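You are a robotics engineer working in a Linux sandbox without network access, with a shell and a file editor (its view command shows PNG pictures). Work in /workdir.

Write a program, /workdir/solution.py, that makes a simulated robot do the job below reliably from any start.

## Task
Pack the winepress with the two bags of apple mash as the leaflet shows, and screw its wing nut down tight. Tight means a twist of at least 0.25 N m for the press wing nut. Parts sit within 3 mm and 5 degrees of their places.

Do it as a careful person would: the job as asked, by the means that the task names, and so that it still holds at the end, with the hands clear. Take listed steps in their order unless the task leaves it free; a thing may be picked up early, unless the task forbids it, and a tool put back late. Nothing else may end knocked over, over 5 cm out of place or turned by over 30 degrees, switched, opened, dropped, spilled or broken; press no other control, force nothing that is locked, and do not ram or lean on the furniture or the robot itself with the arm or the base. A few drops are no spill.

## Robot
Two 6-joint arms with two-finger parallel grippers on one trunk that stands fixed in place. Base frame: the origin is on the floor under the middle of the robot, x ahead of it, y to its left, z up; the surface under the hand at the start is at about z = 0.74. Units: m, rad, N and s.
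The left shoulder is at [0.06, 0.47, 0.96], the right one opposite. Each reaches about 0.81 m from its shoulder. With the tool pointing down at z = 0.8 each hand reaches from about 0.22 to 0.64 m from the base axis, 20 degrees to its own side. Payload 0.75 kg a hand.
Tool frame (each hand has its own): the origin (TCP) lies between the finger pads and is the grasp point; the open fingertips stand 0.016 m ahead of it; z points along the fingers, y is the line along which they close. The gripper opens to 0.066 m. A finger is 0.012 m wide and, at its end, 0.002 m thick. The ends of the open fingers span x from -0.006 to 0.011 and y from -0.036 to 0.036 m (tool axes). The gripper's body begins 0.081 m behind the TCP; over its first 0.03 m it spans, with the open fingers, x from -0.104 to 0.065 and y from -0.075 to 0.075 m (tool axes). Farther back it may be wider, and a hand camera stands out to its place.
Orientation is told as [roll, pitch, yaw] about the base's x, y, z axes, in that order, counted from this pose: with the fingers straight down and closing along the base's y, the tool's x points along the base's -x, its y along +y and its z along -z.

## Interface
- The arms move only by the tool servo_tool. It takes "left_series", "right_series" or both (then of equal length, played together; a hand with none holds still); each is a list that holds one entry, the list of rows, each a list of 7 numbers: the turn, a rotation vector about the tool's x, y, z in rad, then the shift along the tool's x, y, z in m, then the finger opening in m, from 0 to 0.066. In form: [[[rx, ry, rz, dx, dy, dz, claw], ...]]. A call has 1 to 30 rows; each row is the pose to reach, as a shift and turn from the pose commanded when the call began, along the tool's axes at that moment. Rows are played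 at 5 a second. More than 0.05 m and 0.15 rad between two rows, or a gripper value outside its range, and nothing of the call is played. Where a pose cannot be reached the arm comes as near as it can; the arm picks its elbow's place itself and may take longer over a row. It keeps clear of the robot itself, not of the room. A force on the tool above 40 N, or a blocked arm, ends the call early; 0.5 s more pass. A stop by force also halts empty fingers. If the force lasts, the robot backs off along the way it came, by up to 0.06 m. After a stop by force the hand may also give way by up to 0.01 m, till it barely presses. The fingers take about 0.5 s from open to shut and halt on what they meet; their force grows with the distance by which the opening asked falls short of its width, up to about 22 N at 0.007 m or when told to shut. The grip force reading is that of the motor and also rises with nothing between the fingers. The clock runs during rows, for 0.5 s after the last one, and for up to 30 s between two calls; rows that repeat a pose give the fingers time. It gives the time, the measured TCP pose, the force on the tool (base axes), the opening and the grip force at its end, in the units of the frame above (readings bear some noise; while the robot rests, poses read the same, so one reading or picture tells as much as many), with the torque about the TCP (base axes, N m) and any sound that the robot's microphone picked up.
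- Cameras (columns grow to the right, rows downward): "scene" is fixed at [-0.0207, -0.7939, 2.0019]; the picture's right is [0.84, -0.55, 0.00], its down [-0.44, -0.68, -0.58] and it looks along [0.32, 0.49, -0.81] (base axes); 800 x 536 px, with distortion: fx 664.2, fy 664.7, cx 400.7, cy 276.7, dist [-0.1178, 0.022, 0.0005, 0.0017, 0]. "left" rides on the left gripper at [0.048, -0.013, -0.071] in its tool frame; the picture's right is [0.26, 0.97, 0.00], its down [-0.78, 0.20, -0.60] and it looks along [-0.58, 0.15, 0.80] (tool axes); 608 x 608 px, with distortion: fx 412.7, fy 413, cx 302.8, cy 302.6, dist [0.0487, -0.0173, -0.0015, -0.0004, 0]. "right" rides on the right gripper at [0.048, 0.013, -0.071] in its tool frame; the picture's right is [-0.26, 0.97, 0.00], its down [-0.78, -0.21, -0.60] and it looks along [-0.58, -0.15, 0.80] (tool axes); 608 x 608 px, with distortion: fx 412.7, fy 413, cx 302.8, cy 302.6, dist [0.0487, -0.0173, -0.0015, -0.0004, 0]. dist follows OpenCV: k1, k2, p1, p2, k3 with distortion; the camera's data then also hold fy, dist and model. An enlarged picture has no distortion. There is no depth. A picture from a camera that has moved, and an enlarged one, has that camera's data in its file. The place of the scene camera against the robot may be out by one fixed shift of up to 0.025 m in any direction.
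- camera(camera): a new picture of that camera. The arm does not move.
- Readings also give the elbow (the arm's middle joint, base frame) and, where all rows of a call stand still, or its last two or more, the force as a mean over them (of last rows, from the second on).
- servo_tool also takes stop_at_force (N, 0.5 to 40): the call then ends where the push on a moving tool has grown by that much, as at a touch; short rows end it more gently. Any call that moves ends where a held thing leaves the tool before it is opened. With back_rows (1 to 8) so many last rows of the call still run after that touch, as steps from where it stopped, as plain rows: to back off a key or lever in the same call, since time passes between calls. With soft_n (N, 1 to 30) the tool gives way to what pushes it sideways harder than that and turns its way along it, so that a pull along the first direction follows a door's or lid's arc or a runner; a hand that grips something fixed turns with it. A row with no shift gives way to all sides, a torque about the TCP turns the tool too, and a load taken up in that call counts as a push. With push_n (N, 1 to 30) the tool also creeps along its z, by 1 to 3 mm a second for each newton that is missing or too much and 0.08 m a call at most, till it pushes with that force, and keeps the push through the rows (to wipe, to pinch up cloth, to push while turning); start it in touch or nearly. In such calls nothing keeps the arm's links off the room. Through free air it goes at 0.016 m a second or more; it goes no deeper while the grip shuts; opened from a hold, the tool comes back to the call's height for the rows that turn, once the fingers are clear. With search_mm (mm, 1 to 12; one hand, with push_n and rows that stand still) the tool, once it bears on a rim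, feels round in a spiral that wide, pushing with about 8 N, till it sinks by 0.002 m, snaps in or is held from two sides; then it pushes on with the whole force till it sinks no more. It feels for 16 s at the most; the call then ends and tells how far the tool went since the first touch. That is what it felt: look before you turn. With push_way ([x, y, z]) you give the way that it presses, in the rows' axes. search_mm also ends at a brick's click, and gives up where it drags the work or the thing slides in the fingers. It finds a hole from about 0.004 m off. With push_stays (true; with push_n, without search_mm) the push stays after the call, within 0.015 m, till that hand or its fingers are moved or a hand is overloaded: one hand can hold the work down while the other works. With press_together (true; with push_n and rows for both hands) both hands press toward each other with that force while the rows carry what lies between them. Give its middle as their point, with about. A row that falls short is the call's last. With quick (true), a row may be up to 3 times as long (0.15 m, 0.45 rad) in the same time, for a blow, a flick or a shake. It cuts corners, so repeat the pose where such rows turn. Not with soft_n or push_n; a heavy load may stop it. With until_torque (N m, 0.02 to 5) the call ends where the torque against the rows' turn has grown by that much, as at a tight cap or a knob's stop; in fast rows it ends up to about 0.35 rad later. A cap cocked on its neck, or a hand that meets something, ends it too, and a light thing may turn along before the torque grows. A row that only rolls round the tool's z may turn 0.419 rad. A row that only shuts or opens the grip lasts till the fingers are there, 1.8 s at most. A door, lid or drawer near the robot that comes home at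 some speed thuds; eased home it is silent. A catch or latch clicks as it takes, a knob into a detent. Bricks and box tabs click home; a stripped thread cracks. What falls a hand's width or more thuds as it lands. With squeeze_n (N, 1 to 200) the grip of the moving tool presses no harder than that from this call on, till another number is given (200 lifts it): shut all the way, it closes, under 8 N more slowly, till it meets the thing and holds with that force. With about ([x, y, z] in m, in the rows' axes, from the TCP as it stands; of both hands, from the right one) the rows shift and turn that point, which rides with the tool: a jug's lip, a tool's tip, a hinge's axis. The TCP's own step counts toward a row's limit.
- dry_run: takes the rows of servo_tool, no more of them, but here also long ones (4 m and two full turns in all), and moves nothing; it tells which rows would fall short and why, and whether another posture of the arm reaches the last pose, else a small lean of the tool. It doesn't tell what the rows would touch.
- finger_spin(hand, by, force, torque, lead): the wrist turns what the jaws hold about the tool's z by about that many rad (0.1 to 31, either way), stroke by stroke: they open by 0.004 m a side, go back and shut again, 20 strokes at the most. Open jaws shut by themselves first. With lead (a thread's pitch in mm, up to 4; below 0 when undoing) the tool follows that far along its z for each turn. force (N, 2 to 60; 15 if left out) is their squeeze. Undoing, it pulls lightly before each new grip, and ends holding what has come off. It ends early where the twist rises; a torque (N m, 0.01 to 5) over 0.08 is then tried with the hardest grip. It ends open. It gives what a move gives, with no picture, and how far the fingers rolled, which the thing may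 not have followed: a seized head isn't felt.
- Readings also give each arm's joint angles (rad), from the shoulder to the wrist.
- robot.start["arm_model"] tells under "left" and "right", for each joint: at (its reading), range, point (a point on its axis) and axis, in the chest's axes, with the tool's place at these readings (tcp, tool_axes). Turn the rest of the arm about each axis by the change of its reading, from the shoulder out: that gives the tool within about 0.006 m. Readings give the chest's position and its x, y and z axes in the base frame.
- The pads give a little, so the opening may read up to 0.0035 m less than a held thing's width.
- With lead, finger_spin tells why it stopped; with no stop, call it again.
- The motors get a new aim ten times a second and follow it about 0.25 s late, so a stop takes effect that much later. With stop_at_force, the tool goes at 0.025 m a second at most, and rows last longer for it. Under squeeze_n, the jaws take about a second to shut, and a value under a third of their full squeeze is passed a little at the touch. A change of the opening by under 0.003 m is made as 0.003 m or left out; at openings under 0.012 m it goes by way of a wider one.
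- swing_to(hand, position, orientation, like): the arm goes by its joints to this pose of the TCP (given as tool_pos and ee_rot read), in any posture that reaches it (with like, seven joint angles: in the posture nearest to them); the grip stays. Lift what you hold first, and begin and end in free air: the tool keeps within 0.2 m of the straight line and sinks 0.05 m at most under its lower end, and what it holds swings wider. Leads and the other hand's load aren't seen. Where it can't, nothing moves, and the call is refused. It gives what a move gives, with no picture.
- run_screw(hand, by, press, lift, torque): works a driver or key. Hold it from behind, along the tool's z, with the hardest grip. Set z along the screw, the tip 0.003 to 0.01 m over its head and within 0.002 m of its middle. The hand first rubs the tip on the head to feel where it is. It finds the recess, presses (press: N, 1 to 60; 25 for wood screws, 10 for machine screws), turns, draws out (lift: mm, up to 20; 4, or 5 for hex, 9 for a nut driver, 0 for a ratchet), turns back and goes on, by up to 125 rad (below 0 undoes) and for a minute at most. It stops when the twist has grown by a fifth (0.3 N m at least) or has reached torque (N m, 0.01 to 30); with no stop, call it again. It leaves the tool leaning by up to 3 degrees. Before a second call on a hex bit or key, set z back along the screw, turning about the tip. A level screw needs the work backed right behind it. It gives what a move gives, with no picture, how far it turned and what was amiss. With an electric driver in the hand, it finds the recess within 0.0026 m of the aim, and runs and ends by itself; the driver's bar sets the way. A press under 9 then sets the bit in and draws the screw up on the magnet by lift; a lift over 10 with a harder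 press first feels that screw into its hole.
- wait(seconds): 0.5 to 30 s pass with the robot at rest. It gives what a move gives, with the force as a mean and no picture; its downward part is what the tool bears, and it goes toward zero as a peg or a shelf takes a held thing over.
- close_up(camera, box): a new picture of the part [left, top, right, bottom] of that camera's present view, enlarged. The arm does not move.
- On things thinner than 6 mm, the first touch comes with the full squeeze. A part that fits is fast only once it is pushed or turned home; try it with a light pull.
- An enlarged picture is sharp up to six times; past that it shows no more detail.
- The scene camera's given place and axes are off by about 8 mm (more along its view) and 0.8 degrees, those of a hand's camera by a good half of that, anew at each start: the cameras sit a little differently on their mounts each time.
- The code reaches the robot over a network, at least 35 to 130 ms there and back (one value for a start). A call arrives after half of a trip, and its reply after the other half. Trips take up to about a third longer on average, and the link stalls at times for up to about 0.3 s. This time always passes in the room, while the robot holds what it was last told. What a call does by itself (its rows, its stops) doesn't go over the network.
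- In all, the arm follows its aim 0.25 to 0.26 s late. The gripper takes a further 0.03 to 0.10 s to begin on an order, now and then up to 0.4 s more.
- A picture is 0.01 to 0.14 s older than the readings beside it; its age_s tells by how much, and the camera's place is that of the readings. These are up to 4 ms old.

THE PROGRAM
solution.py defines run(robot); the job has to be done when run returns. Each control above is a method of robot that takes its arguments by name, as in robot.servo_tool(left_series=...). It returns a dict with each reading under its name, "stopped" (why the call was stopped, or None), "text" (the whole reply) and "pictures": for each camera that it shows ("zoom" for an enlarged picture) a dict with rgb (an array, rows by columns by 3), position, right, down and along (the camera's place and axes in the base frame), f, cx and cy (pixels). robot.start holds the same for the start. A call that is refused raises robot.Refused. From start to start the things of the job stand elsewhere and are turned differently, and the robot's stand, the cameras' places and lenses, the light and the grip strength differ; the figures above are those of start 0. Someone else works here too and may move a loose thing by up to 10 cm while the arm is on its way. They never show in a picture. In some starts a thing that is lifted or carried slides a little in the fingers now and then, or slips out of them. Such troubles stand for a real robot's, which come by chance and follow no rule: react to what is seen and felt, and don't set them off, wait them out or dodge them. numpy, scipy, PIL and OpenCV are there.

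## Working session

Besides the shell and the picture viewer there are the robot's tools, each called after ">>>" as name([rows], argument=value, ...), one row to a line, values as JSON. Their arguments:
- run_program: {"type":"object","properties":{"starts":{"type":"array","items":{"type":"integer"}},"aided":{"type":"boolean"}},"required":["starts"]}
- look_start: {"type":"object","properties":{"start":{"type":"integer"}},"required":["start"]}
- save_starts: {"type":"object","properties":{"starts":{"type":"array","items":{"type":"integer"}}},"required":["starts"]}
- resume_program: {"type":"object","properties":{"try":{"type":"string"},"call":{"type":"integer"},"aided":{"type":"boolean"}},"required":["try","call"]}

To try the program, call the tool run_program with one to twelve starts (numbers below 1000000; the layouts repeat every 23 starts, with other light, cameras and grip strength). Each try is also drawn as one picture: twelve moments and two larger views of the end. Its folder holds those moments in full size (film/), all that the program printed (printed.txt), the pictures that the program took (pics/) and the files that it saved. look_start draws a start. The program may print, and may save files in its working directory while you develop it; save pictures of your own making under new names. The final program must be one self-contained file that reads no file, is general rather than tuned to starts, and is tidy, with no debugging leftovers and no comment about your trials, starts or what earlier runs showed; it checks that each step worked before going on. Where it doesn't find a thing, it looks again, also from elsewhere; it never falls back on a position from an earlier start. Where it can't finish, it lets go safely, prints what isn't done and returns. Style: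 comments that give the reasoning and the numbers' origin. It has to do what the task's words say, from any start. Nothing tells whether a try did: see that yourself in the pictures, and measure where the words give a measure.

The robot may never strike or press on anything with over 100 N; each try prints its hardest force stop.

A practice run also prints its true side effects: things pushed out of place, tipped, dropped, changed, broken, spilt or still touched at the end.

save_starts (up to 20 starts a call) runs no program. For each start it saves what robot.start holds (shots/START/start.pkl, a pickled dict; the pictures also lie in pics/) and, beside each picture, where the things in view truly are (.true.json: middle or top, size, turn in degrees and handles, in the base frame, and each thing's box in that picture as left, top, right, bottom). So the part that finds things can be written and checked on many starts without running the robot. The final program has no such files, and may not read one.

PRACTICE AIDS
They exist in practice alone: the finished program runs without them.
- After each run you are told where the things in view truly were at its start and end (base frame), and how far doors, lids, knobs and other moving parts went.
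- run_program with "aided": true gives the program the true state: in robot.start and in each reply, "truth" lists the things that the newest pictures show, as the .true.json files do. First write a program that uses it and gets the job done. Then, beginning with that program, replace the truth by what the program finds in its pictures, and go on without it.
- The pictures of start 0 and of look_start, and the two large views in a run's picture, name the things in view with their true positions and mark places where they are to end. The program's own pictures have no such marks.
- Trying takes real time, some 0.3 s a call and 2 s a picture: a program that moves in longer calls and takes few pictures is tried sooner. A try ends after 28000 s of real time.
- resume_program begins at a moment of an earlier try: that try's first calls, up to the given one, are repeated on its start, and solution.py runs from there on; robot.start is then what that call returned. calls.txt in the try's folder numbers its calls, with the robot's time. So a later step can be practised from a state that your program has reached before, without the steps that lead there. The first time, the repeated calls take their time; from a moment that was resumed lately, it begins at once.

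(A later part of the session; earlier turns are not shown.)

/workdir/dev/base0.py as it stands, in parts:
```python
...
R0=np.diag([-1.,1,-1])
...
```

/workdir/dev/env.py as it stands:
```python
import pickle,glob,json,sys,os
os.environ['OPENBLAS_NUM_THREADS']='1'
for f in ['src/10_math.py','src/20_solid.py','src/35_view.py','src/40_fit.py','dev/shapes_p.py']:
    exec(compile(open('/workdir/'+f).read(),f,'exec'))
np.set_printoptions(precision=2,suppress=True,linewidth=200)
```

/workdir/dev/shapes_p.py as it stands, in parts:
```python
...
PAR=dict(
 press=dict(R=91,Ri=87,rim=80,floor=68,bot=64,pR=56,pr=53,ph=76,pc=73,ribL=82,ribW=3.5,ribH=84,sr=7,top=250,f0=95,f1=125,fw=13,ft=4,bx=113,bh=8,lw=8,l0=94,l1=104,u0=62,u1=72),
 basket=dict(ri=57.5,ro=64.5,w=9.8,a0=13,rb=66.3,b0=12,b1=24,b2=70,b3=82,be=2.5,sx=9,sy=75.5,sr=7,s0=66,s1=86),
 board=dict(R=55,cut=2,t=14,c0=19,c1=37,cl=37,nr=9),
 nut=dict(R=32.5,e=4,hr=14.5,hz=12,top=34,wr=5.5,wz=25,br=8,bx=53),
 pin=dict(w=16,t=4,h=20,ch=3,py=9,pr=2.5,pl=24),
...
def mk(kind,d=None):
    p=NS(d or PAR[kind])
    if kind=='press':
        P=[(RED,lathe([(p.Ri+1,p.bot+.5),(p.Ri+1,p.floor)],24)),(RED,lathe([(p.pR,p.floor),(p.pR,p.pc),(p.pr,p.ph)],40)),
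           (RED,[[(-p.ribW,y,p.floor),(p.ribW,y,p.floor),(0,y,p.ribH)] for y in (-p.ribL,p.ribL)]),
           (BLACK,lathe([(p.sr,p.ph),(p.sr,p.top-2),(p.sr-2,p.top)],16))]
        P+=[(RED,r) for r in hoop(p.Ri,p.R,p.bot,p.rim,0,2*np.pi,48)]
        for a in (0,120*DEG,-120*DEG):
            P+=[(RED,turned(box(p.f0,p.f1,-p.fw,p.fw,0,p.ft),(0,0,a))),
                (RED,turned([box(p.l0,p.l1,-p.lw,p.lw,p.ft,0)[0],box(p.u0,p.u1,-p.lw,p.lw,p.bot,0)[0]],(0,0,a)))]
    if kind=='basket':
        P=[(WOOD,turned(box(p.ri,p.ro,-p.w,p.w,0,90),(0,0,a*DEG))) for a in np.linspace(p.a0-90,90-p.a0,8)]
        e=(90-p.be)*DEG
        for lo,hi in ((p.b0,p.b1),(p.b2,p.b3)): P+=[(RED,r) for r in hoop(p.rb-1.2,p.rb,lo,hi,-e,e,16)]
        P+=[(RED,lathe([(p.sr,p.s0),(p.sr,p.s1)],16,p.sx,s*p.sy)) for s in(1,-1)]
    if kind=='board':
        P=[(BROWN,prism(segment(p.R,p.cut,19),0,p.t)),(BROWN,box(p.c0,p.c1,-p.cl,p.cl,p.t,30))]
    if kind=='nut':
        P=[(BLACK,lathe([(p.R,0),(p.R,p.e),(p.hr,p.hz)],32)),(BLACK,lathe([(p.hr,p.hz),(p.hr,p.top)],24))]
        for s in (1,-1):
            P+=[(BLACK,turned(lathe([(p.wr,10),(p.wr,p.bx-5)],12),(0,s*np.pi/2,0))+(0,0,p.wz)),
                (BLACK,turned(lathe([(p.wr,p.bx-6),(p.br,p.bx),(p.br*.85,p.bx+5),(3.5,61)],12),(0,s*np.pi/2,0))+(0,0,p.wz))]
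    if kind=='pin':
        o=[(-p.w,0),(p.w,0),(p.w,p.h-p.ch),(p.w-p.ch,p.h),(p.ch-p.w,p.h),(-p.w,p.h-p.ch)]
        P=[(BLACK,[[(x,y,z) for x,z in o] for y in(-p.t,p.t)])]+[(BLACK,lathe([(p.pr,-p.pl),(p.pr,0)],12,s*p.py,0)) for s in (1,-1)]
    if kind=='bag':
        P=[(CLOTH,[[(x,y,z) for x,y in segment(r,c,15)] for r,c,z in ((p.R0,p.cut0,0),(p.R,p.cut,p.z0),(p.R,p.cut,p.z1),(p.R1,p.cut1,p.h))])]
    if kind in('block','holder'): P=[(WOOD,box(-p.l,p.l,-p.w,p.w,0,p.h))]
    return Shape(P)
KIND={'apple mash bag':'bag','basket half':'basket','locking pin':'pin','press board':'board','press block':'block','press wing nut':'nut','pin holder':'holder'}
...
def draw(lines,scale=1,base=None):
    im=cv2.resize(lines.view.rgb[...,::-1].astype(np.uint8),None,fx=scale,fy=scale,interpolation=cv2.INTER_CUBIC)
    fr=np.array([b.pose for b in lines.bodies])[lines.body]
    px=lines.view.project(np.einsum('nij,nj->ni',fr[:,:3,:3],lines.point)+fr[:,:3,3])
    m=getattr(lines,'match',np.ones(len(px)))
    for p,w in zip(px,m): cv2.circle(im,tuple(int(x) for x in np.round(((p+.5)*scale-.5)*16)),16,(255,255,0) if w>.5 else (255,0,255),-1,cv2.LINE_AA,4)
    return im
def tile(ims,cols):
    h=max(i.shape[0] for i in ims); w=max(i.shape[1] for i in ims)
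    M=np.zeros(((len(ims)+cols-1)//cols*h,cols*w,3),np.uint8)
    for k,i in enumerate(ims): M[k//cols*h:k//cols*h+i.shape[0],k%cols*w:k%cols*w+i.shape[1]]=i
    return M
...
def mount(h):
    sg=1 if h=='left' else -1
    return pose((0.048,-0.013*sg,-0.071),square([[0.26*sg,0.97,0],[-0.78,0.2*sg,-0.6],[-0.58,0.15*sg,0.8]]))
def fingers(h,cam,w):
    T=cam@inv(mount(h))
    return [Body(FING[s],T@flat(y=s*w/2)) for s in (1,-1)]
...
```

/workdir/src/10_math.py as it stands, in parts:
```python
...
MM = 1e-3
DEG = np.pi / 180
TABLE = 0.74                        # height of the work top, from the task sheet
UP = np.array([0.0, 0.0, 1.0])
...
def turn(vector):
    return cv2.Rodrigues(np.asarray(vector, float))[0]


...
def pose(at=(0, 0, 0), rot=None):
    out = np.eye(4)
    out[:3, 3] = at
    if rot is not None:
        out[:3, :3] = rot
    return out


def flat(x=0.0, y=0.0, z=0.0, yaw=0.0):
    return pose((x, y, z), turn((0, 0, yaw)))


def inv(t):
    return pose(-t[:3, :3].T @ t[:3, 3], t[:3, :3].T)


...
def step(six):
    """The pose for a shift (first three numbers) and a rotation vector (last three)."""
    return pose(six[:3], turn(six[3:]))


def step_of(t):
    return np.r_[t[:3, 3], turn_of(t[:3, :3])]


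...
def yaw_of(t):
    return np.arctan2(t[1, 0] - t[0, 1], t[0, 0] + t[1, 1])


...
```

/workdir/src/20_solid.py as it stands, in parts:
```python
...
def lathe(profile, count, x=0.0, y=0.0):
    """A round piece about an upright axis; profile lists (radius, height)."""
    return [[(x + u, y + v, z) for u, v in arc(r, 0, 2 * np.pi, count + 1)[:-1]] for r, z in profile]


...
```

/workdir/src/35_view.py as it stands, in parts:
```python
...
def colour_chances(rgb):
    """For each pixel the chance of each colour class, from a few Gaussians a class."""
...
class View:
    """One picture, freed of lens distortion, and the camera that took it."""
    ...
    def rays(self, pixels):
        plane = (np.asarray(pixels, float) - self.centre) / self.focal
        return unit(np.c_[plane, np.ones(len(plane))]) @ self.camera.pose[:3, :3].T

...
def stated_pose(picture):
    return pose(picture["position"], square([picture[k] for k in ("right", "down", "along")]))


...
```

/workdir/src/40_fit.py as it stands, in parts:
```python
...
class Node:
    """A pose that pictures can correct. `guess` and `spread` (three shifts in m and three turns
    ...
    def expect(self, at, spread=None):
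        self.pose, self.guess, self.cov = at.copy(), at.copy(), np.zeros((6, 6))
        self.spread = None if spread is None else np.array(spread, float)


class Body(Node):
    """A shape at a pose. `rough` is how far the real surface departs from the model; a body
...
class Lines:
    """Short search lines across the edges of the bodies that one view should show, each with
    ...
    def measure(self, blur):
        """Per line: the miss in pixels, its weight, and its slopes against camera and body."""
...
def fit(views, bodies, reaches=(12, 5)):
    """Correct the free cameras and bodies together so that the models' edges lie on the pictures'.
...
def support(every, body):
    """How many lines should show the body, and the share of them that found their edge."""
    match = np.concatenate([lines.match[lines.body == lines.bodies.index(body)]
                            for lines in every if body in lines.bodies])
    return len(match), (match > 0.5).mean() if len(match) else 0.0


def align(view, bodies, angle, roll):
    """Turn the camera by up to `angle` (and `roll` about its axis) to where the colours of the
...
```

View /workdir/v/a.png

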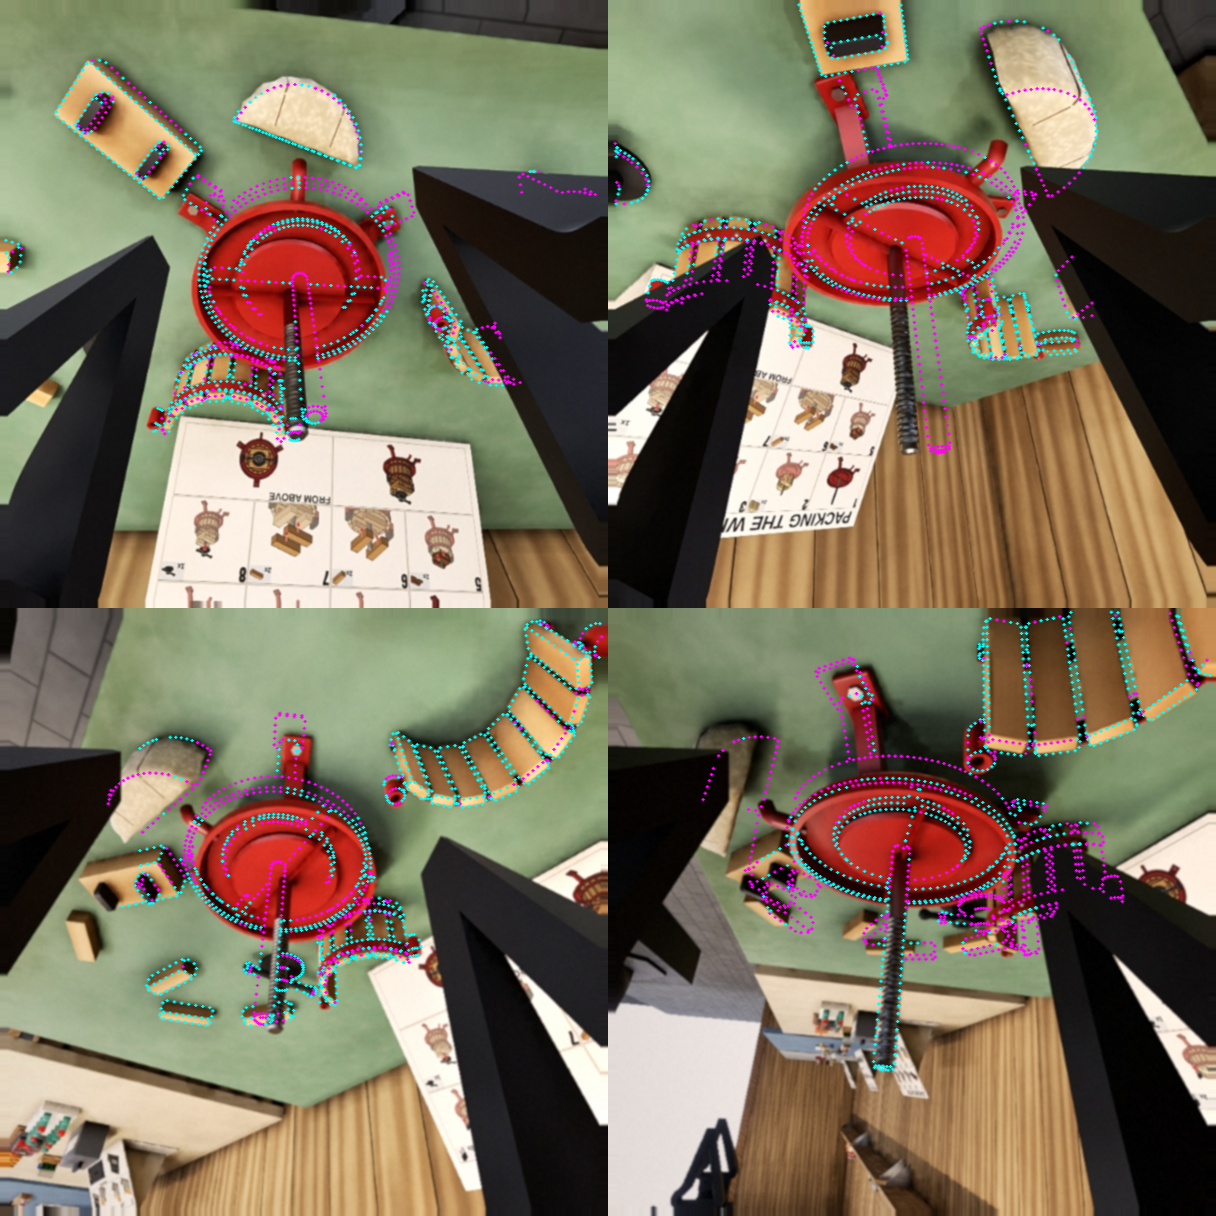

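```bash
cd /workdir; cat > dev/ba.py <<'E'
exec(open('/workdir/dev/env.py').read())
import scipy.sparse as sp
ONT=np.array([1e-3,1e-3,1e-5,1e-4,1e-4,.4*DEG])*[.4,.4,1,1,1,1]
def ba(groups,free,reach,iters=4,extra=[]):
    """groups: list of (views,bodies); bodies carry .kind"""
    keys=[(k,p) for k in free for p in PAR[k] if p not in FIXED.get(k,())]
    nodes=[n for vs,bs in groups for n in [v.camera for v in vs]+bs]
    nodes=[n for n in dict.fromkeys(nodes) if n.spread is not None]; slot={n:6*i for i,n in enumerate(nodes)}
    N=6*len(nodes)+len(keys)
    for vs,bs in groups:
        for v in vs:
            if v.hand: v.hiders=fingers(v.hand,v.camera.pose,v.w+.004)+fingers(v.hand,v.camera.pose,v.w-.008)
    every=[Lines(v,bs+v.hiders,reach) for vs,bs in groups for v in vs]
    S={k:mk(k) for k in free}
    dV={k:np.array([mk(k,{**PAR[k],p:PAR[k][p]+.1}).corners-S[k].corners for kk,p in keys if kk==k])/.1 for k in free}
    col={k:np.array([6*len(nodes)+i for i,(kk,p) in enumerate(keys) if kk==k]) for k in free}
    for blur in np.geomspace(reach/2,max(reach/6,.6),iters):
        H=np.zeros((N,N)); g=np.zeros(N); rr=[]
        for l in every:
            if not len(l.pixel): continue
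            miss,w,jc,jb=l.measure(blur); rr.append(np.c_[miss,l.match])
            for i,b in enumerate(l.bodies):
                m=l.body==i
                if not m.any(): continue
                J=[jc[m]]; c=[slot[l.view.camera]+np.arange(6)]
                if b in slot: J.append(jb[m]); c.append(slot[b]+np.arange(6))
                if b.kind in free:
                    e=b.shape.edges[l.edge[m]]; t=l.share[m][None,:,None]
                    J.append(((dV[b.kind][:,e[:,0]]*(1-t)+dV[b.kind][:,e[:,1]]*t)*jb[m,:3]).sum(2).T); c.append(col[b.kind])
                J=np.hstack(J); c=np.concatenate(c)
                H[np.ix_(c,c)]+=J.T@(J*w[m,None]); g[c]+=J.T@(w[m]*miss[m])
        for n in nodes:
            s=slice(slot[n],slot[n]+6); H[s,s]+=np.diag(n.spread**-2); g[s]+=step_of(inv(n.pose)@n.guess)*n.spread**-2
        for i in range(len(keys)): H[6*len(nodes)+i,6*len(nodes)+i]+=1/1.5**2
        d=np.linalg.solve(H,g)
        for n in nodes: n.pose=n.pose@step(d[slot[n]:slot[n]+6])
        for i,(k,p) in enumerate(keys): PAR[k][p]+=d[6*len(nodes)+i]
        S={k:mk(k) for k in free}
        for vs,bs in groups:
            for b in bs:
                if b.kind in free: b.shape=S[b.kind]
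        for l in every:
            for i,b in enumerate(l.bodies):
                m=l.body==i
                if m.any() and b.kind in free:
                    e=b.shape.corners[b.shape.edges[l.edge[m]]]; l.point[m]=e[:,0]+l.share[m,None]*(e[:,1]-e[:,0])
    rr=np.vstack(rr); print('reach',reach,'match',(rr[:,1]>.5).mean().round(3),'rms',np.sqrt((rr[rr[:,1]>.5,0]**2).mean()).round(3))
    return every
FIXED={'block':('l','w','h'),'holder':('l','w','h'),'pin':('pl','py','pr','h'),'board':('nr',),'bag':('z0','z1')}
def load(run,P,hands=True,skip=()):
    L=pickle.load(open(f'/workdir/runs/{run}/log.pkl','rb'))
    S={k:mk(k) for k in PAR if k!='finger'}
    bodies=[]
    for k,T in (true_pose(t) for t in L[0]['truth'] if t['name'] in KIND):
        b=Body(S[k],T,ONT*([3,3,1,1,1,1] if k in('bag','basket','board') else 1),rough=.001 if k=='bag' else .0003); b.kind=k; bodies.append(b)
    press=Body(S['press'],P,[.02,.02,1e-5,1e-4,1e-4,.2],rough=.0005); press.kind='press'
    pics=[d for d in L if d['tag']=='pic']
    p=pics[0]['pictures']['scene']; sc=Node(stated_pose(p),[.02]*3+[.02]*3)
    v=View(p,sc); v.hand=None
    align(v,bodies,2*DEG,1*DEG); fit([v],[Body(b.shape,b.pose,None,b.rough) for b in bodies],(5,3))
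    views=[]
    for d in pics[1:]:
        p=list(d['pictures'].values())[0]; h=d['cam']
        if h=='scene': v=View(p,sc); v.hand=None; views.append(v)
        elif d['box'] is None and hands:
            v=View(p,Node(stated_pose(p),[.01]*3+[.1]*3)); v.hand=h; v.w=d[h+'_width']; v.q=d[h+'_joint angles']; v.hiders=fingers(h,v.camera.pose,v.w)
            fb=[Body(b.shape,b.pose,None,b.rough) for b in bodies+[press]]
            align(v,fb,7*DEG,6*DEG)
            for r in (16,10,5):
                v.hiders=fingers(h,v.camera.pose,v.w); fit([v],fb,(r,))
            views.append(v)
    return views,bodies+[press]
def show():
    for k in PAR: print(k,{a:round(float(b),1) for a,b in PAR[k].items()})
E
cat > /tmp/t.py <<'E'
exec(open('/workdir/dev/ba.py').read())
PAR['press'].update(rim=66,floor=52,bot=48,ph=60,pc=57,ribH=68,top=230)
G=[load('008_start2',flat(.447,-.1,TABLE,0))]
for r in (14,10,10): ev=ba(G,['press'],r)
for r in (8,6,6,4,4): ev=ba(G,['press','basket','board','nut','pin','bag'],r)
show(); print(G[0][1][-1].pose)
for v in G[0][0]:
    if v.hand:
        M=mount(v.hand); print(v.hand,step_of(M@inv(v.camera.guess)@v.camera.pose@inv(M))/([MM]*3+[DEG]*3),np.array(v.q))
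pickle.dump((PAR,[(v.hand,v.q,v.camera.guess,v.camera.pose) for v in G[0][0] if v.hand]),open('/workdir/dev/par1.pkl','wb'))
cv2.imwrite('/workdir/v/a.png',tile([draw(ev[i]) for i in (0,2,4,11)],2))
cv2.imwrite('/workdir/v/b.png',tile([draw(ev[i],1.3) for i in (20,22,34,36)],2))
E
time python3 /tmp/t.py
```

```text
reach 14 match 0.87 rms 1.281
reach 10 match 0.856 rms 1.116
reach 10 match 0.854 rms 1.096
reach 8 match 0.864 rms 0.751
reach 6 match 0.848 rms 0.658
reach 6 match 0.853 rms 0.703
reach 4 match 0.844 rms 0.702
reach 4 match 0.843 rms 0.701
press {'R': 89.8, 'Ri': 84.7, 'rim': 70.1, 'floor': 55.0, 'bot': 54.7, 'pR': 54.1, 'pr': 56.9, 'ph': 63.8, 'pc': 55.4, 'ribL': 83.2, 'ribW': 1.7, 'ribH': 62.3, 'sr': 6.6, 'top': 221.8, 'f0': 84.9, 'f1': 121.7, 'fw': 12.3, 'ft': 5.8, 'bx': 113.0, 'bh': 8.0, 'lw': 8.3, 'l0': 88.0, 'l1': 100.2, 'u0': 53.0, 'u1': 71.5}
basket {'ri': 57.4, 'ro': 65.0, 'w': 9.2, 'a0': 15.0, 'rb': 67.2, 'b0': 15.7, 'b1': 30.7, 'b2': 72.0, 'b3': 87.6, 'be': 4.1, 'sx': 10.8, 'sy': 75.5, 'sr': 6.8, 's0': 70.6, 's1': 90.6}
board {'R': 55.0, 'cut': 1.9, 't': 13.3, 'c0': 19.6, 'c1': 37.1, 'cl': 38.9, 'nr': 9.0}
nut {'R': 34.1, 'e': 3.6, 'hr': 15.8, 'hz': 7.6, 'top': 32.8, 'wr': 5.3, 'wz': 25.3, 'br': 8.6, 'bx': 52.2}
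pin {'w': 15.5, 't': 3.6, 'h': 20.0, 'ch': 2.9, 'py': 9.0, 'pr': 2.5, 'pl': 24.0}
bag {'R': 51.5, 'cut': 10.3, 'R0': 45.2, 'cut0': 16.8, 'R1': 51.1, 'cut1': 10.2, 'h': 64.3, 'z0': 6.0, 'z1': 62.0}
block {'l': 42.5, 'w': 12.0, 'h': 22.0}
holder {'l': 50.0, 'w': 26.0, 'h': 30.0}
finger {'zt': 16.0, 'xa': -6.0, 'xb': 6.0, 't': 2.0, 'zk': -35.0, 'ka': -22.0, 'kb': 22.0, 'ki': 3.0, 'ko': 20.0, 'zb': -50.0, 'ba': -27.0, 'bb': 27.0, 'bi': 4.0, 'bo': 23.0}
[[ 1.   -0.    0.    0.45]
 [ 0.    1.    0.   -0.1 ]
 [-0.   -0.    1.    0.74]
 [ 0.    0.    0.    1.  ]]
right [  1.65   5.28 -10.    -4.11   0.73   0.76] [ 0.51 -0.06  0.    1.36 -0.09  1.61  0.16]
right [ -1.23   8.46 -11.4   -3.98  -2.75   1.3 ] [ 0.65 -0.09  0.    1.71  0.04  1.45 -0.56]
right [-0.29 10.89 -7.44 -3.42 -2.91  2.61] [ 0.9  -0.23  0.    1.92 -0.45  1.21 -0.83]
right [ -3.06   6.28 -11.61  -1.88  -4.83   1.17] [ 0.47  0.16  0.    1.46  0.08  1.47 -1.27]
right [-1.16  6.03 -9.24 -0.13 -3.9   3.46] [ 0.54 -0.08  0.    1.85 -0.09  0.89 -1.78]
right [  2.46   4.1  -11.93  -3.47   2.24   0.62] [0.97 0.23 0.   1.31 0.02 1.62 0.6 ]
right [ 3.7   6.23 -6.76 -4.62  0.29 -0.6 ] [ 1.13  0.44  0.    1.06 -0.35  1.95  0.03]
right [ -1.9    4.29 -10.64  -2.67  -1.38   3.93] [ 0.72 -0.28  0.    2.29  0.07  0.7  -0.39]
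right [ 6.97  7.17 -5.95 -2.56  0.77  4.09] [ 1.07 -0.26  0.    2.38 -0.89  0.78  0.04]
right [ -5.81  -2.25 -13.84   0.84  -4.77   2.44] [ 0.14  0.04  0.    2.02  0.61  1.02 -1.86]
right [  4.35  -4.78 -10.65   2.62  -1.65   3.86] [ 0.18 -0.12  0.    2.36  1.13  0.49 -2.96]
right [ -2.38   5.96 -10.74  -0.28  -5.34   0.45] [ 0.45  0.42  0.    1.08  0.07  1.63 -1.66]
right [  0.12   4.31 -10.33   2.11  -3.53   2.98] [ 0.42  0.13  0.    1.6   0.17  0.96 -2.4 ]
right [ 3.96  5.21 -9.87 -4.09 -1.17 -1.58] [ 0.77  0.43  0.    0.79  0.02  2.16 -0.22]
right [ 0.31 10.24 -5.09 -3.71 -3.53 -0.52] [ 0.96  0.33  0.    1.01 -0.44  1.97 -0.87]
left [-6.44  7.86  5.18  0.19 -0.17 -6.33] [ 0.94  0.23  0.    1.28  0.02  1.46 -0.38]
left [-6.88  7.46  5.22  0.18 -0.18 -6.36] [ 1.14  0.16  0.    1.49 -0.49  1.26 -0.69]
left [-6.76  7.14  5.59  0.27 -0.32 -6.32] [ 0.77  0.56  0.    0.84  0.09  1.64 -0.96]
left [-7.05  7.    5.25  0.29 -0.44 -6.36] [ 0.87  0.28  0.    1.39 -0.23  1.   -1.42]
left [-6.49  8.49  5.2   0.08 -0.03 -6.29] [ 1.11  0.53  0.    0.83 -0.04  1.71  0.17]
left [-6.63  7.38  5.37  0.12 -0.11 -6.3 ] [ 1.28  0.61  0.    0.78 -0.52  1.8  -0.39]
left [-6.22  7.66  5.57 -0.06 -0.19 -6.29] [ 1.04  0.08  0.    1.9  -0.1   0.7  -0.08]
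left [-6.17  7.57  5.87 -0.2  -0.15 -6.31] [ 1.27  0.13  0.    1.93 -0.91  0.85  0.1 ]
left [-7.35  6.99  5.49  0.25 -0.42 -6.32] [ 0.63  0.28  0.    1.68  0.5   0.86 -1.33]
left [-7.32  7.32  5.28  0.2  -0.42 -6.37] [ 0.77  0.16  0.    2.    0.1   0.2  -1.55]
left [-6.71  6.79  5.27  0.35 -0.52 -6.3 ] [ 0.58  0.69  0.    0.61  0.23  1.76 -1.4 ]
left [-7.29  7.05  5.04  0.2  -0.68 -6.47] [ 0.6   0.29  0.    1.37  0.2   0.94 -2.09]
real	0m32.870s
user	0m31.841s
sys	0m0.641s
```

View /workdir/v/b.png

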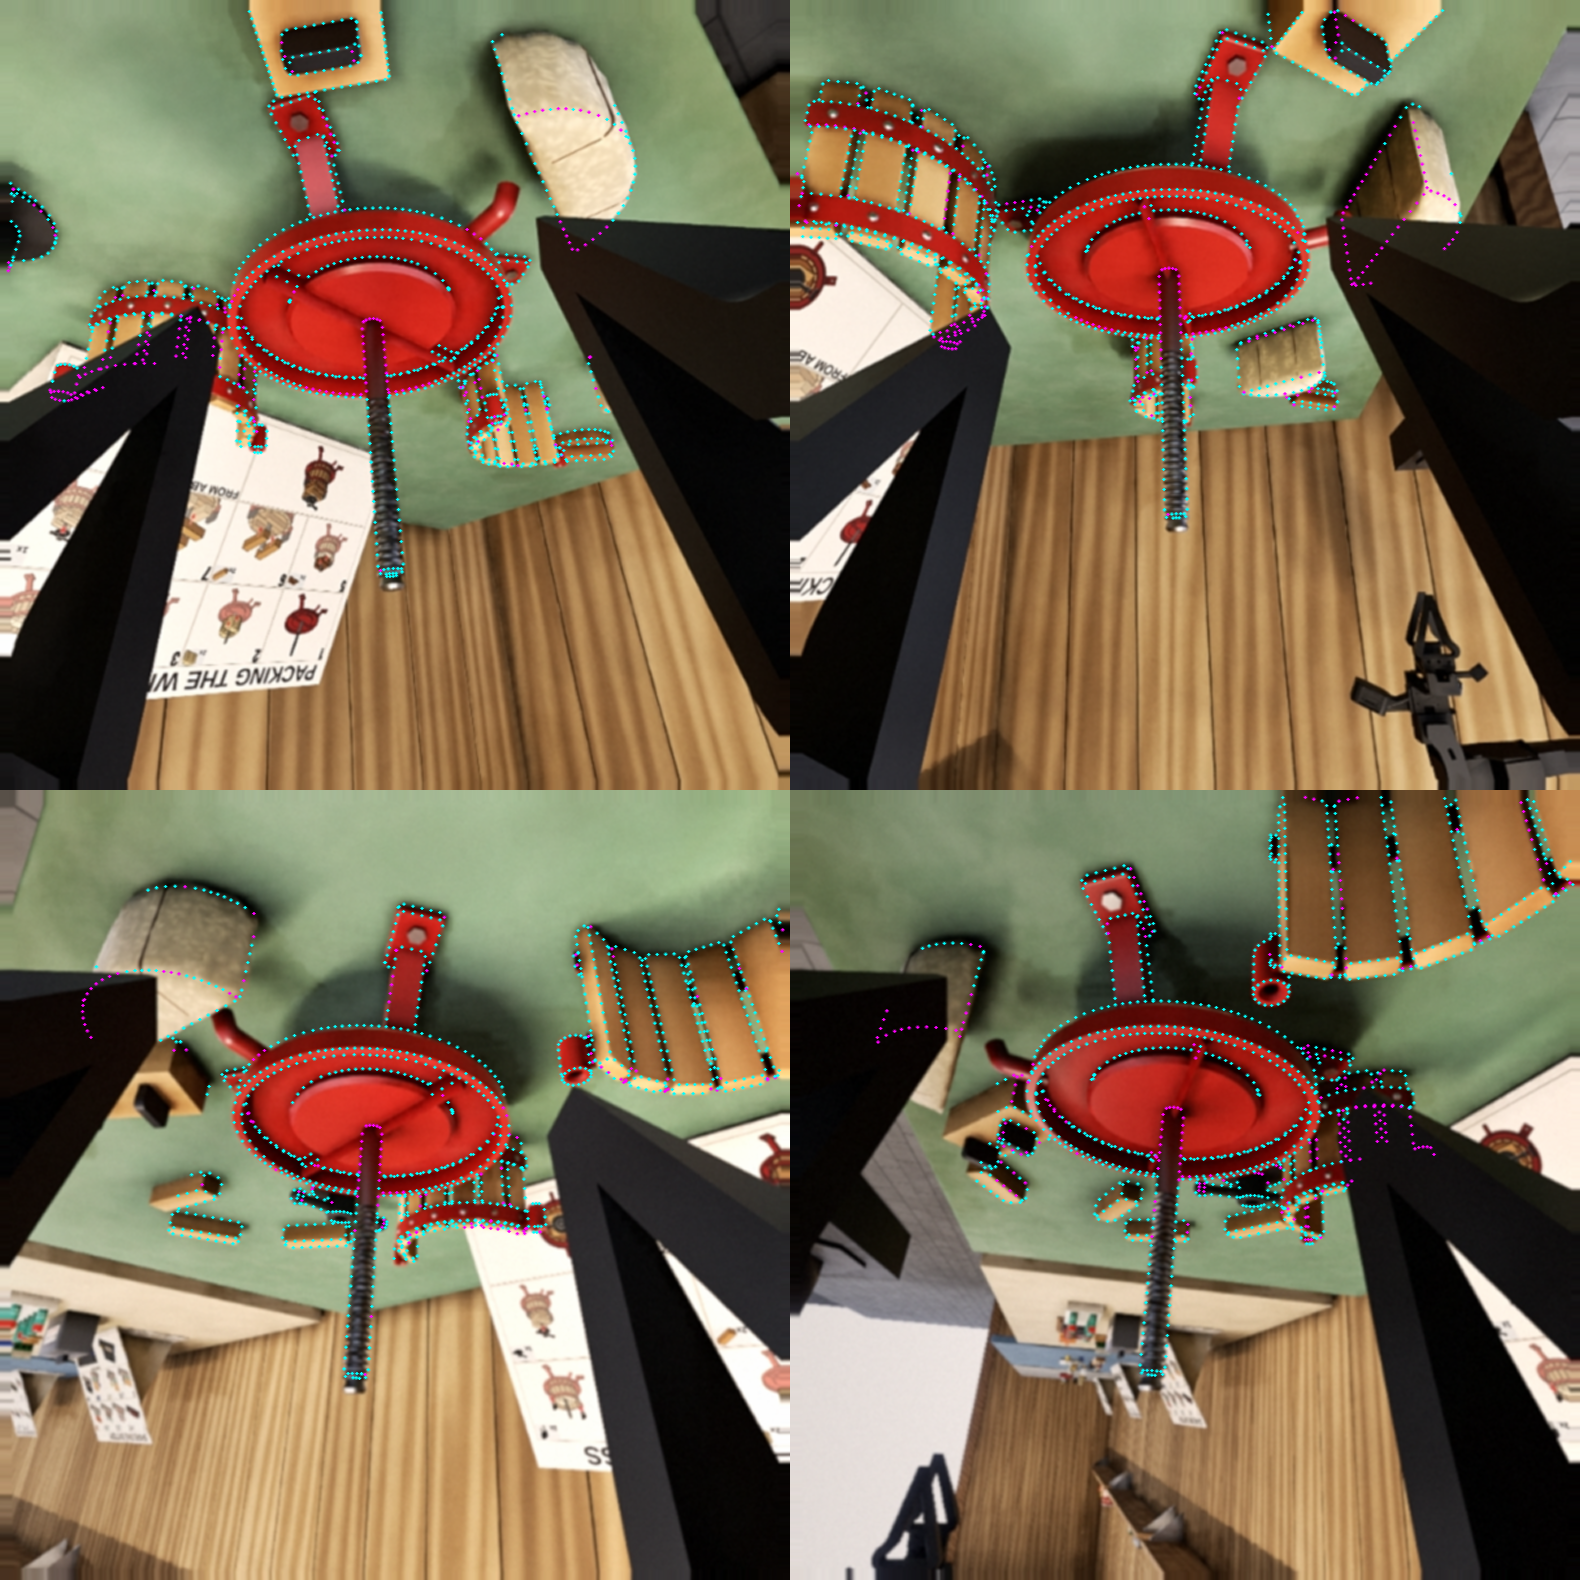

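```bash
cd /workdir; cat > dev/armfit.py <<'E'
from scipy.optimize import least_squares
def chain(h,q):
    m=1 if h=='right' else -1
    T=flat(0.06,-0.47*m,0.96); fr=[]
    for k,(ax,ln) in enumerate((((0,0,m),(0,0,0)),((0,1,0),(.06,0,.3)),((0,1,0),(0,0,.2)),((0,0,m),(0,0,.1)),((0,1,0),(0,0,.1047)),((0,0,m),(0,0,.0953)))):
        fr.append((T[:3,3].copy(),T[:3,:3]@ax)); T=T@pose(rot=turn(np.array(ax)*q[k]))@pose(ln)
    return T,fr
def grav(h,q):
    T,fr=chain(h,q); P=[f[0] for f in fr]+[T[:3,3]]
    ms=[(1,(P[1]+P[2])/2,.8),(2,(P[2]+P[3])/2,.32),(3,(P[3]+P[4])/2,.41),(4,(P[4]+P[5])/2,.11),(5,P[5],.55)]
    return np.array([sum(m*9.81*np.cross(c-fr[j][0],-UP)@fr[j][1] for k,c,m in ms if k>=j) for j in range(6)])
def armfit(h,D,use):
    Q=np.array([np.array(d[1])[[0,1,3,4,5,6]] for d in D]); G=np.array([grav(h,q) for q in Q])
    sig=np.r_[[.05]*6,[.004]*3,[.008]*3,np.array([.01]*6)*use[0],np.array([.005]*3+[.01]*3)*use[1],np.array([.01]*6)*use[2]]
    def res(x,raw=False):
        x=x*sig; out=[]
        for q,g,d in zip(Q,G,D):
            T=step(x[18:24])@chain(h,q+x[:6]+x[12:18]*g+x[24:30]*q)[0]@inv(chain(h,q)[0])@d[2]@step(x[6:12])
            out.append(step_of(inv(T)@d[3])/([MM]*3+[DEG]*3))
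        return np.array(out) if raw else np.r_[(np.array(out)/([.5]*3+[.15]*3)).ravel(),x/np.maximum(sig,1e-9)]
    x=least_squares(res,np.zeros(30),loss='soft_l1').x; r=res(x,True); x=x*sig
    print(h,use,'rms',np.sqrt((r**2).mean(0)),'\n  off',x[:6]/DEG,'mount',x[6:9]/MM,x[9:12]/DEG,'\n  sag',x[12:18]/DEG,'base',x[18:21]/MM,x[21:24]/DEG,'gear',x[24:]*100)
    return r
E
cat > /tmp/t.py <<'E'
exec(open('/workdir/dev/env.py').read());exec(open('/workdir/dev/armfit.py').read())
_,D=pickle.load(open('/workdir/dev/par1.pkl','rb'))
for h in ('right','left'):
    for use in ((0,0,0),(1,0,0),(1,1,0),(1,1,1)): r=armfit(h,[d for d in D if d[0]==h],use)
E
python3 /tmp/t.py
```

```text
right (0, 0, 0) rms [1.02 0.81 0.49 0.18 0.15 0.09] 
  off [-1.61 -0.02 -0.54  4.38  1.35 -0.62] mount [ 3.61  2.42 -5.92] [-1.    0.3   0.11] 
  sag [ 0.  0. -0.  0.  0. -0.] base [-0.  0.  0.] [-0. -0. -0.] gear [-0. -0.  0.  0. -0.  0.]
right (1, 0, 0) rms [0.98 0.82 0.47 0.17 0.16 0.09] 
  off [-1.61 -0.14 -0.61  4.38  1.38 -0.61] mount [ 3.57  2.35 -5.81] [-1.01  0.28  0.1 ] 
  sag [-0.    0.02  0.02  0.42  0.07  0.  ] base [-0. -0. -0.] [-0. -0. -0.] gear [ 0. -0. -0.  0. -0. -0.]
right (1, 1, 0) rms [0.38 0.42 0.17 0.06 0.04 0.06] 
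  off [-1.03 -0.03 -0.89  4.16  1.45 -0.25] mount [ 4.34  4.06 -6.32] [-0.72  0.22  0.09] 
  sag [0.   0.03 0.   0.2  0.13 0.  ] base [-0.95  2.33  0.41] [ 0.31  0.16 -0.11] gear [-0. -0.  0.  0. -0. -0.]
right (1, 1, 1) rms [0.32 0.35 0.22 0.05 0.03 0.06] 
  off [-1.11 -0.38 -1.2   4.17  1.39 -0.23] mount [ 4.39  3.89 -5.41] [-0.73  0.21  0.09] 
  sag [-0.    0.1  -0.03  0.1   0.2  -0.  ] base [-1.21  1.7   0.67] [ 0.29  0.19 -0.15] gear [ 0.25 -0.31  0.36 -0.04  0.2   0.09]
left (0, 0, 0) rms [0.24 0.33 0.17 0.06 0.05 0.06] 
  off [-0.05  0.1  -0.12  0.08  0.34  6.17] mount [4.69 4.13 9.77] [-0.45 -0.   -0.12] 
  sag [ 0.  0. -0. -0. -0.  0.] base [-0. -0. -0.] [-0. -0.  0.] gear [-0. -0. -0. -0. -0.  0.]
left (1, 0, 0) rms [0.23 0.31 0.17 0.05 0.04 0.05] 
  off [-0.05  0.13  0.13  0.08  0.35  6.17] mount [4.63 4.21 9.71] [-0.45 -0.02 -0.13] 
  sag [ 0.   -0.   -0.07 -0.16 -0.21  0.  ] base [-0.  0.  0.] [ 0. -0. -0.] gear [-0. -0. -0. -0.  0.  0.]
left (1, 1, 0) rms [0.23 0.28 0.16 0.05 0.03 0.06] 
  off [-0.11  0.06  0.21  0.06  0.38  6.12] mount [4.75 4.35 9.44] [-0.42 -0.02 -0.14] 
  sag [ 0.    0.   -0.09 -0.13 -0.18  0.  ] base [ 0.01 -2.03 -0.24] [-0.08 -0.02 -0.02] gear [-0.  0. -0.  0. -0.  0.]
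left (1, 1, 1) rms [0.22 0.29 0.15 0.04 0.03 0.05] 
  off [-0.1   0.05  0.24  0.06  0.25  6.09] mount [4.78 4.39 9.26] [-0.44 -0.02 -0.14] 
  sag [-0.   -0.   -0.1  -0.05  0.04  0.  ] base [-0.06 -1.8  -0.63] [-0.06 -0.01 -0.01] gear [-0.01  0.04  0.01  0.08  0.17 -0.07]
```

```bash
cd /workdir
ls src dev runs; python3 - <<'E'
import cv2
a=cv2.imread('/workdir/runs/005_start15/pics/006_zoom.png')[110:420,200:640]
cv2.imwrite('/workdir/v/a.png',cv2.resize(a,None,fx=2.5,fy=2.5,interpolation=cv2.INTER_CUBIC))
E
```

```text
dev:
armfit.py
ba.py
base0.py
cam0.py
env.py
kin0.py
par1.pkl
shapes_p.py

runs:
002_start2
003_start2
004_start2
005_start1
005_start13
005_start15
006_start6
007_start6
008_start2

src:
10_math.py
20_solid.py
35_view.py
40_fit.py
```

View /workdir/v/a.png

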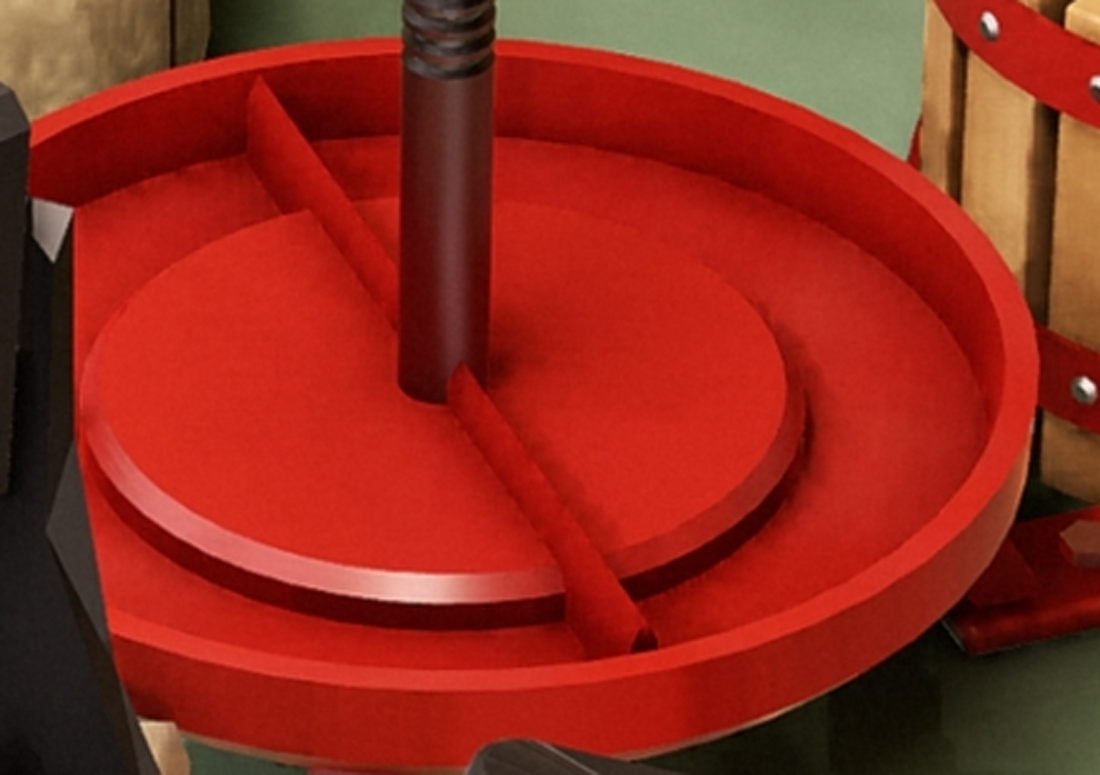

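```bash
cd /workdir; python3 - <<'E'
s=open('dev/shapes_p.py').read()
s=s.replace("[[(-p.ribW,y,p.floor),(p.ribW,y,p.floor),(0,y,p.ribH)] for y","[[(-p.ribW,y,p.floor),(p.ribW,y,p.floor),(p.ribW,y,p.ribH-4),(0,y,p.ribH),(-p.ribW,y,p.ribH-4)] for y")
s=s.replace("(RED,lathe([(p.Ri+1,p.bot+.5),(p.Ri+1,p.floor)],24))","(RED,lathe([(p.Ri+1.5,p.floor-3),(p.Ri+1.5,p.floor)],24))")
open('dev/shapes_p.py','w').write(s)
E
cat > /tmp/t.py <<'E'
exec(open('/workdir/dev/ba.py').read())
P1,_=pickle.load(open('/workdir/dev/par1.pkl','rb')); PAR.update(P1)
PAR['press'].update(floor=56,bot=54,pR=56,pr=53,pc=61,ph=64,ribW=2.5,ribH=71,top=226,ribL=82)
PAR['bag'].update(R0=50,cut0=11)
G=[load('008_start2',flat(.45,-.1,TABLE,0))]
for run,P in (('005_start15',(.43,-.11)),('005_start13',(.5,-.07)),('005_start1',(.42,-.05))):
    vs,bs=load(run,flat(*P,TABLE,0)); 
    L=pickle.load(open(f'/workdir/runs/{run}/log.pkl','rb')); p=[d for d in L if d['tag']=='pic'][0]['pictures']['scene']
    v=View(p,Node(vs[0].camera.pose)); best=[]
    ch=colour_chances(v.rgb)[...,RED]; m=cv2.morphologyEx((ch>.5).astype(np.uint8),cv2.MORPH_OPEN,np.ones((7,7)))
    n,l,st,ce=cv2.connectedComponentsWithStats(m); r=v.rays([ce[1+np.argmax(st[1:,4])]])[0]; o=v.camera.pose[:3,3]; c=o+r*(.805-o[2])/r[2]
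    for yaw in range(-30,31,10):
        b=Body(bs[-1].shape,flat(c[0],c[1],TABLE,yaw*DEG),bs[-1].spread,.0005); z=vs[0]; keep=z.camera; z.camera=v.camera
        fit([v],[b],(8,4)); ev=fit([z],[b],(10,5)); z.camera=keep; best.append((support(ev,b)[1],yaw,b.pose))
    best.sort(key=lambda x:-x[0]); bs[-1].expect(best[0][2],bs[-1].spread); print(run,best[0][0],best[0][2][:2,3]*1000,yaw_of(best[0][2])/DEG)
    G.append((vs,bs))
for r in (6,4,4,3,3): ev=ba(G,['press','basket','board','nut','pin','bag'],r)
show()
for g in G: print(g[1][-1].pose[:2,3]*1000,yaw_of(g[1][-1].pose)/DEG)
pickle.dump((PAR,[(v.hand,v.q,v.camera.guess,v.camera.pose) for v in G[0][0] if v.hand]),open('/workdir/dev/par2.pkl','wb'))
pickle.dump([([(v.rgb.astype(np.uint8),v.focal,v.centre,v.camera.pose,v.hand) for v in vs],[(b.kind,b.pose) for b in bs]) for vs,bs in G],open('/workdir/dev/views2.pkl','wb'))
n0=len(G[0][0]); n1=n0+len(G[1][0]); n2=n1+len(G[2][0])
cv2.imwrite('/workdir/v/b.png',tile([draw(ev[n0+1]),draw(ev[n1+1]),draw(ev[n1+3]),draw(ev[n0+9])],2))
cv2.imwrite('/workdir/v/a.png',tile([draw(ev[i])[70:470,200:600] for i in (n1+5,n1+14,n2+14,n2+4,n2+2,n2+8,n1+2,n0+8)],4))
E
time python3 /tmp/t.py
```

```text
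005_start15 0.7598870056497176 [ 450.46 -100.56] -0.27267831135463155
005_start13 0.9285714285714286 [ 499.51 -100.37] -0.06761647990818358
005_start1 0.9209245742092458 [449.79 -50.89] -0.006134922887710251
reach 6 match 0.834 rms 0.742
reach 4 match 0.827 rms 0.702
reach 4 match 0.829 rms 0.711
reach 3 match 0.822 rms 0.702
reach 3 match 0.823 rms 0.701
press {'R': 90.0, 'Ri': 84.8, 'rim': 70.0, 'floor': 54.4, 'bot': 55.4, 'pR': 54.8, 'pr': 52.2, 'ph': 64.1, 'pc': 60.4, 'ribL': 80.2, 'ribW': 1.5, 'ribH': 72.3, 'sr': 6.7, 'top': 224.8, 'f0': 84.8, 'f1': 121.6, 'fw': 12.3, 'ft': 5.5, 'bx': 113.0, 'bh': 8.0, 'lw': 8.2, 'l0': 88.4, 'l1': 100.1, 'u0': 49.4, 'u1': 72.2}
basket {'ri': 57.3, 'ro': 64.9, 'w': 9.2, 'a0': 14.9, 'rb': 67.2, 'b0': 15.8, 'b1': 30.5, 'b2': 72.1, 'b3': 86.9, 'be': 4.1, 'sx': 10.6, 'sy': 75.5, 'sr': 6.8, 's0': 70.5, 's1': 90.6}
board {'R': 54.8, 'cut': 2.0, 't': 13.7, 'c0': 19.4, 'c1': 36.9, 'cl': 38.8, 'nr': 9.0}
nut {'R': 34.1, 'e': 3.9, 'hr': 15.7, 'hz': 7.4, 'top': 32.8, 'wr': 5.4, 'wz': 25.3, 'br': 8.4, 'bx': 52.5}
pin {'w': 15.8, 't': 3.6, 'h': 20.0, 'ch': 3.5, 'py': 9.0, 'pr': 2.5, 'pl': 24.0}
bag {'R': 50.7, 'cut': 9.5, 'R0': 46.4, 'cut0': 12.2, 'R1': 50.5, 'cut1': 9.9, 'h': 64.6, 'z0': 6.0, 'z1': 62.0}
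block {'l': 42.5, 'w': 12.0, 'h': 22.0}
holder {'l': 50.0, 'w': 26.0, 'h': 30.0}
finger {'zt': 16.0, 'xa': -6.0, 'xb': 6.0, 't': 2.0, 'zk': -35.0, 'ka': -22.0, 'kb': 22.0, 'ki': 3.0, 'ko': 20.0, 'zb': -50.0, 'ba': -27.0, 'bb': 27.0, 'bi': 4.0, 'bo': 23.0}
[450.35 -99.23] 0.0472839042787253
[449.66 -98.85] 0.07151223523233965
[500.53 -99.61] -0.0023957001067957
[450.41 -49.32] 0.05212095600998827
real	0m35.689s
user	0m33.619s
sys	0m1.504s
```

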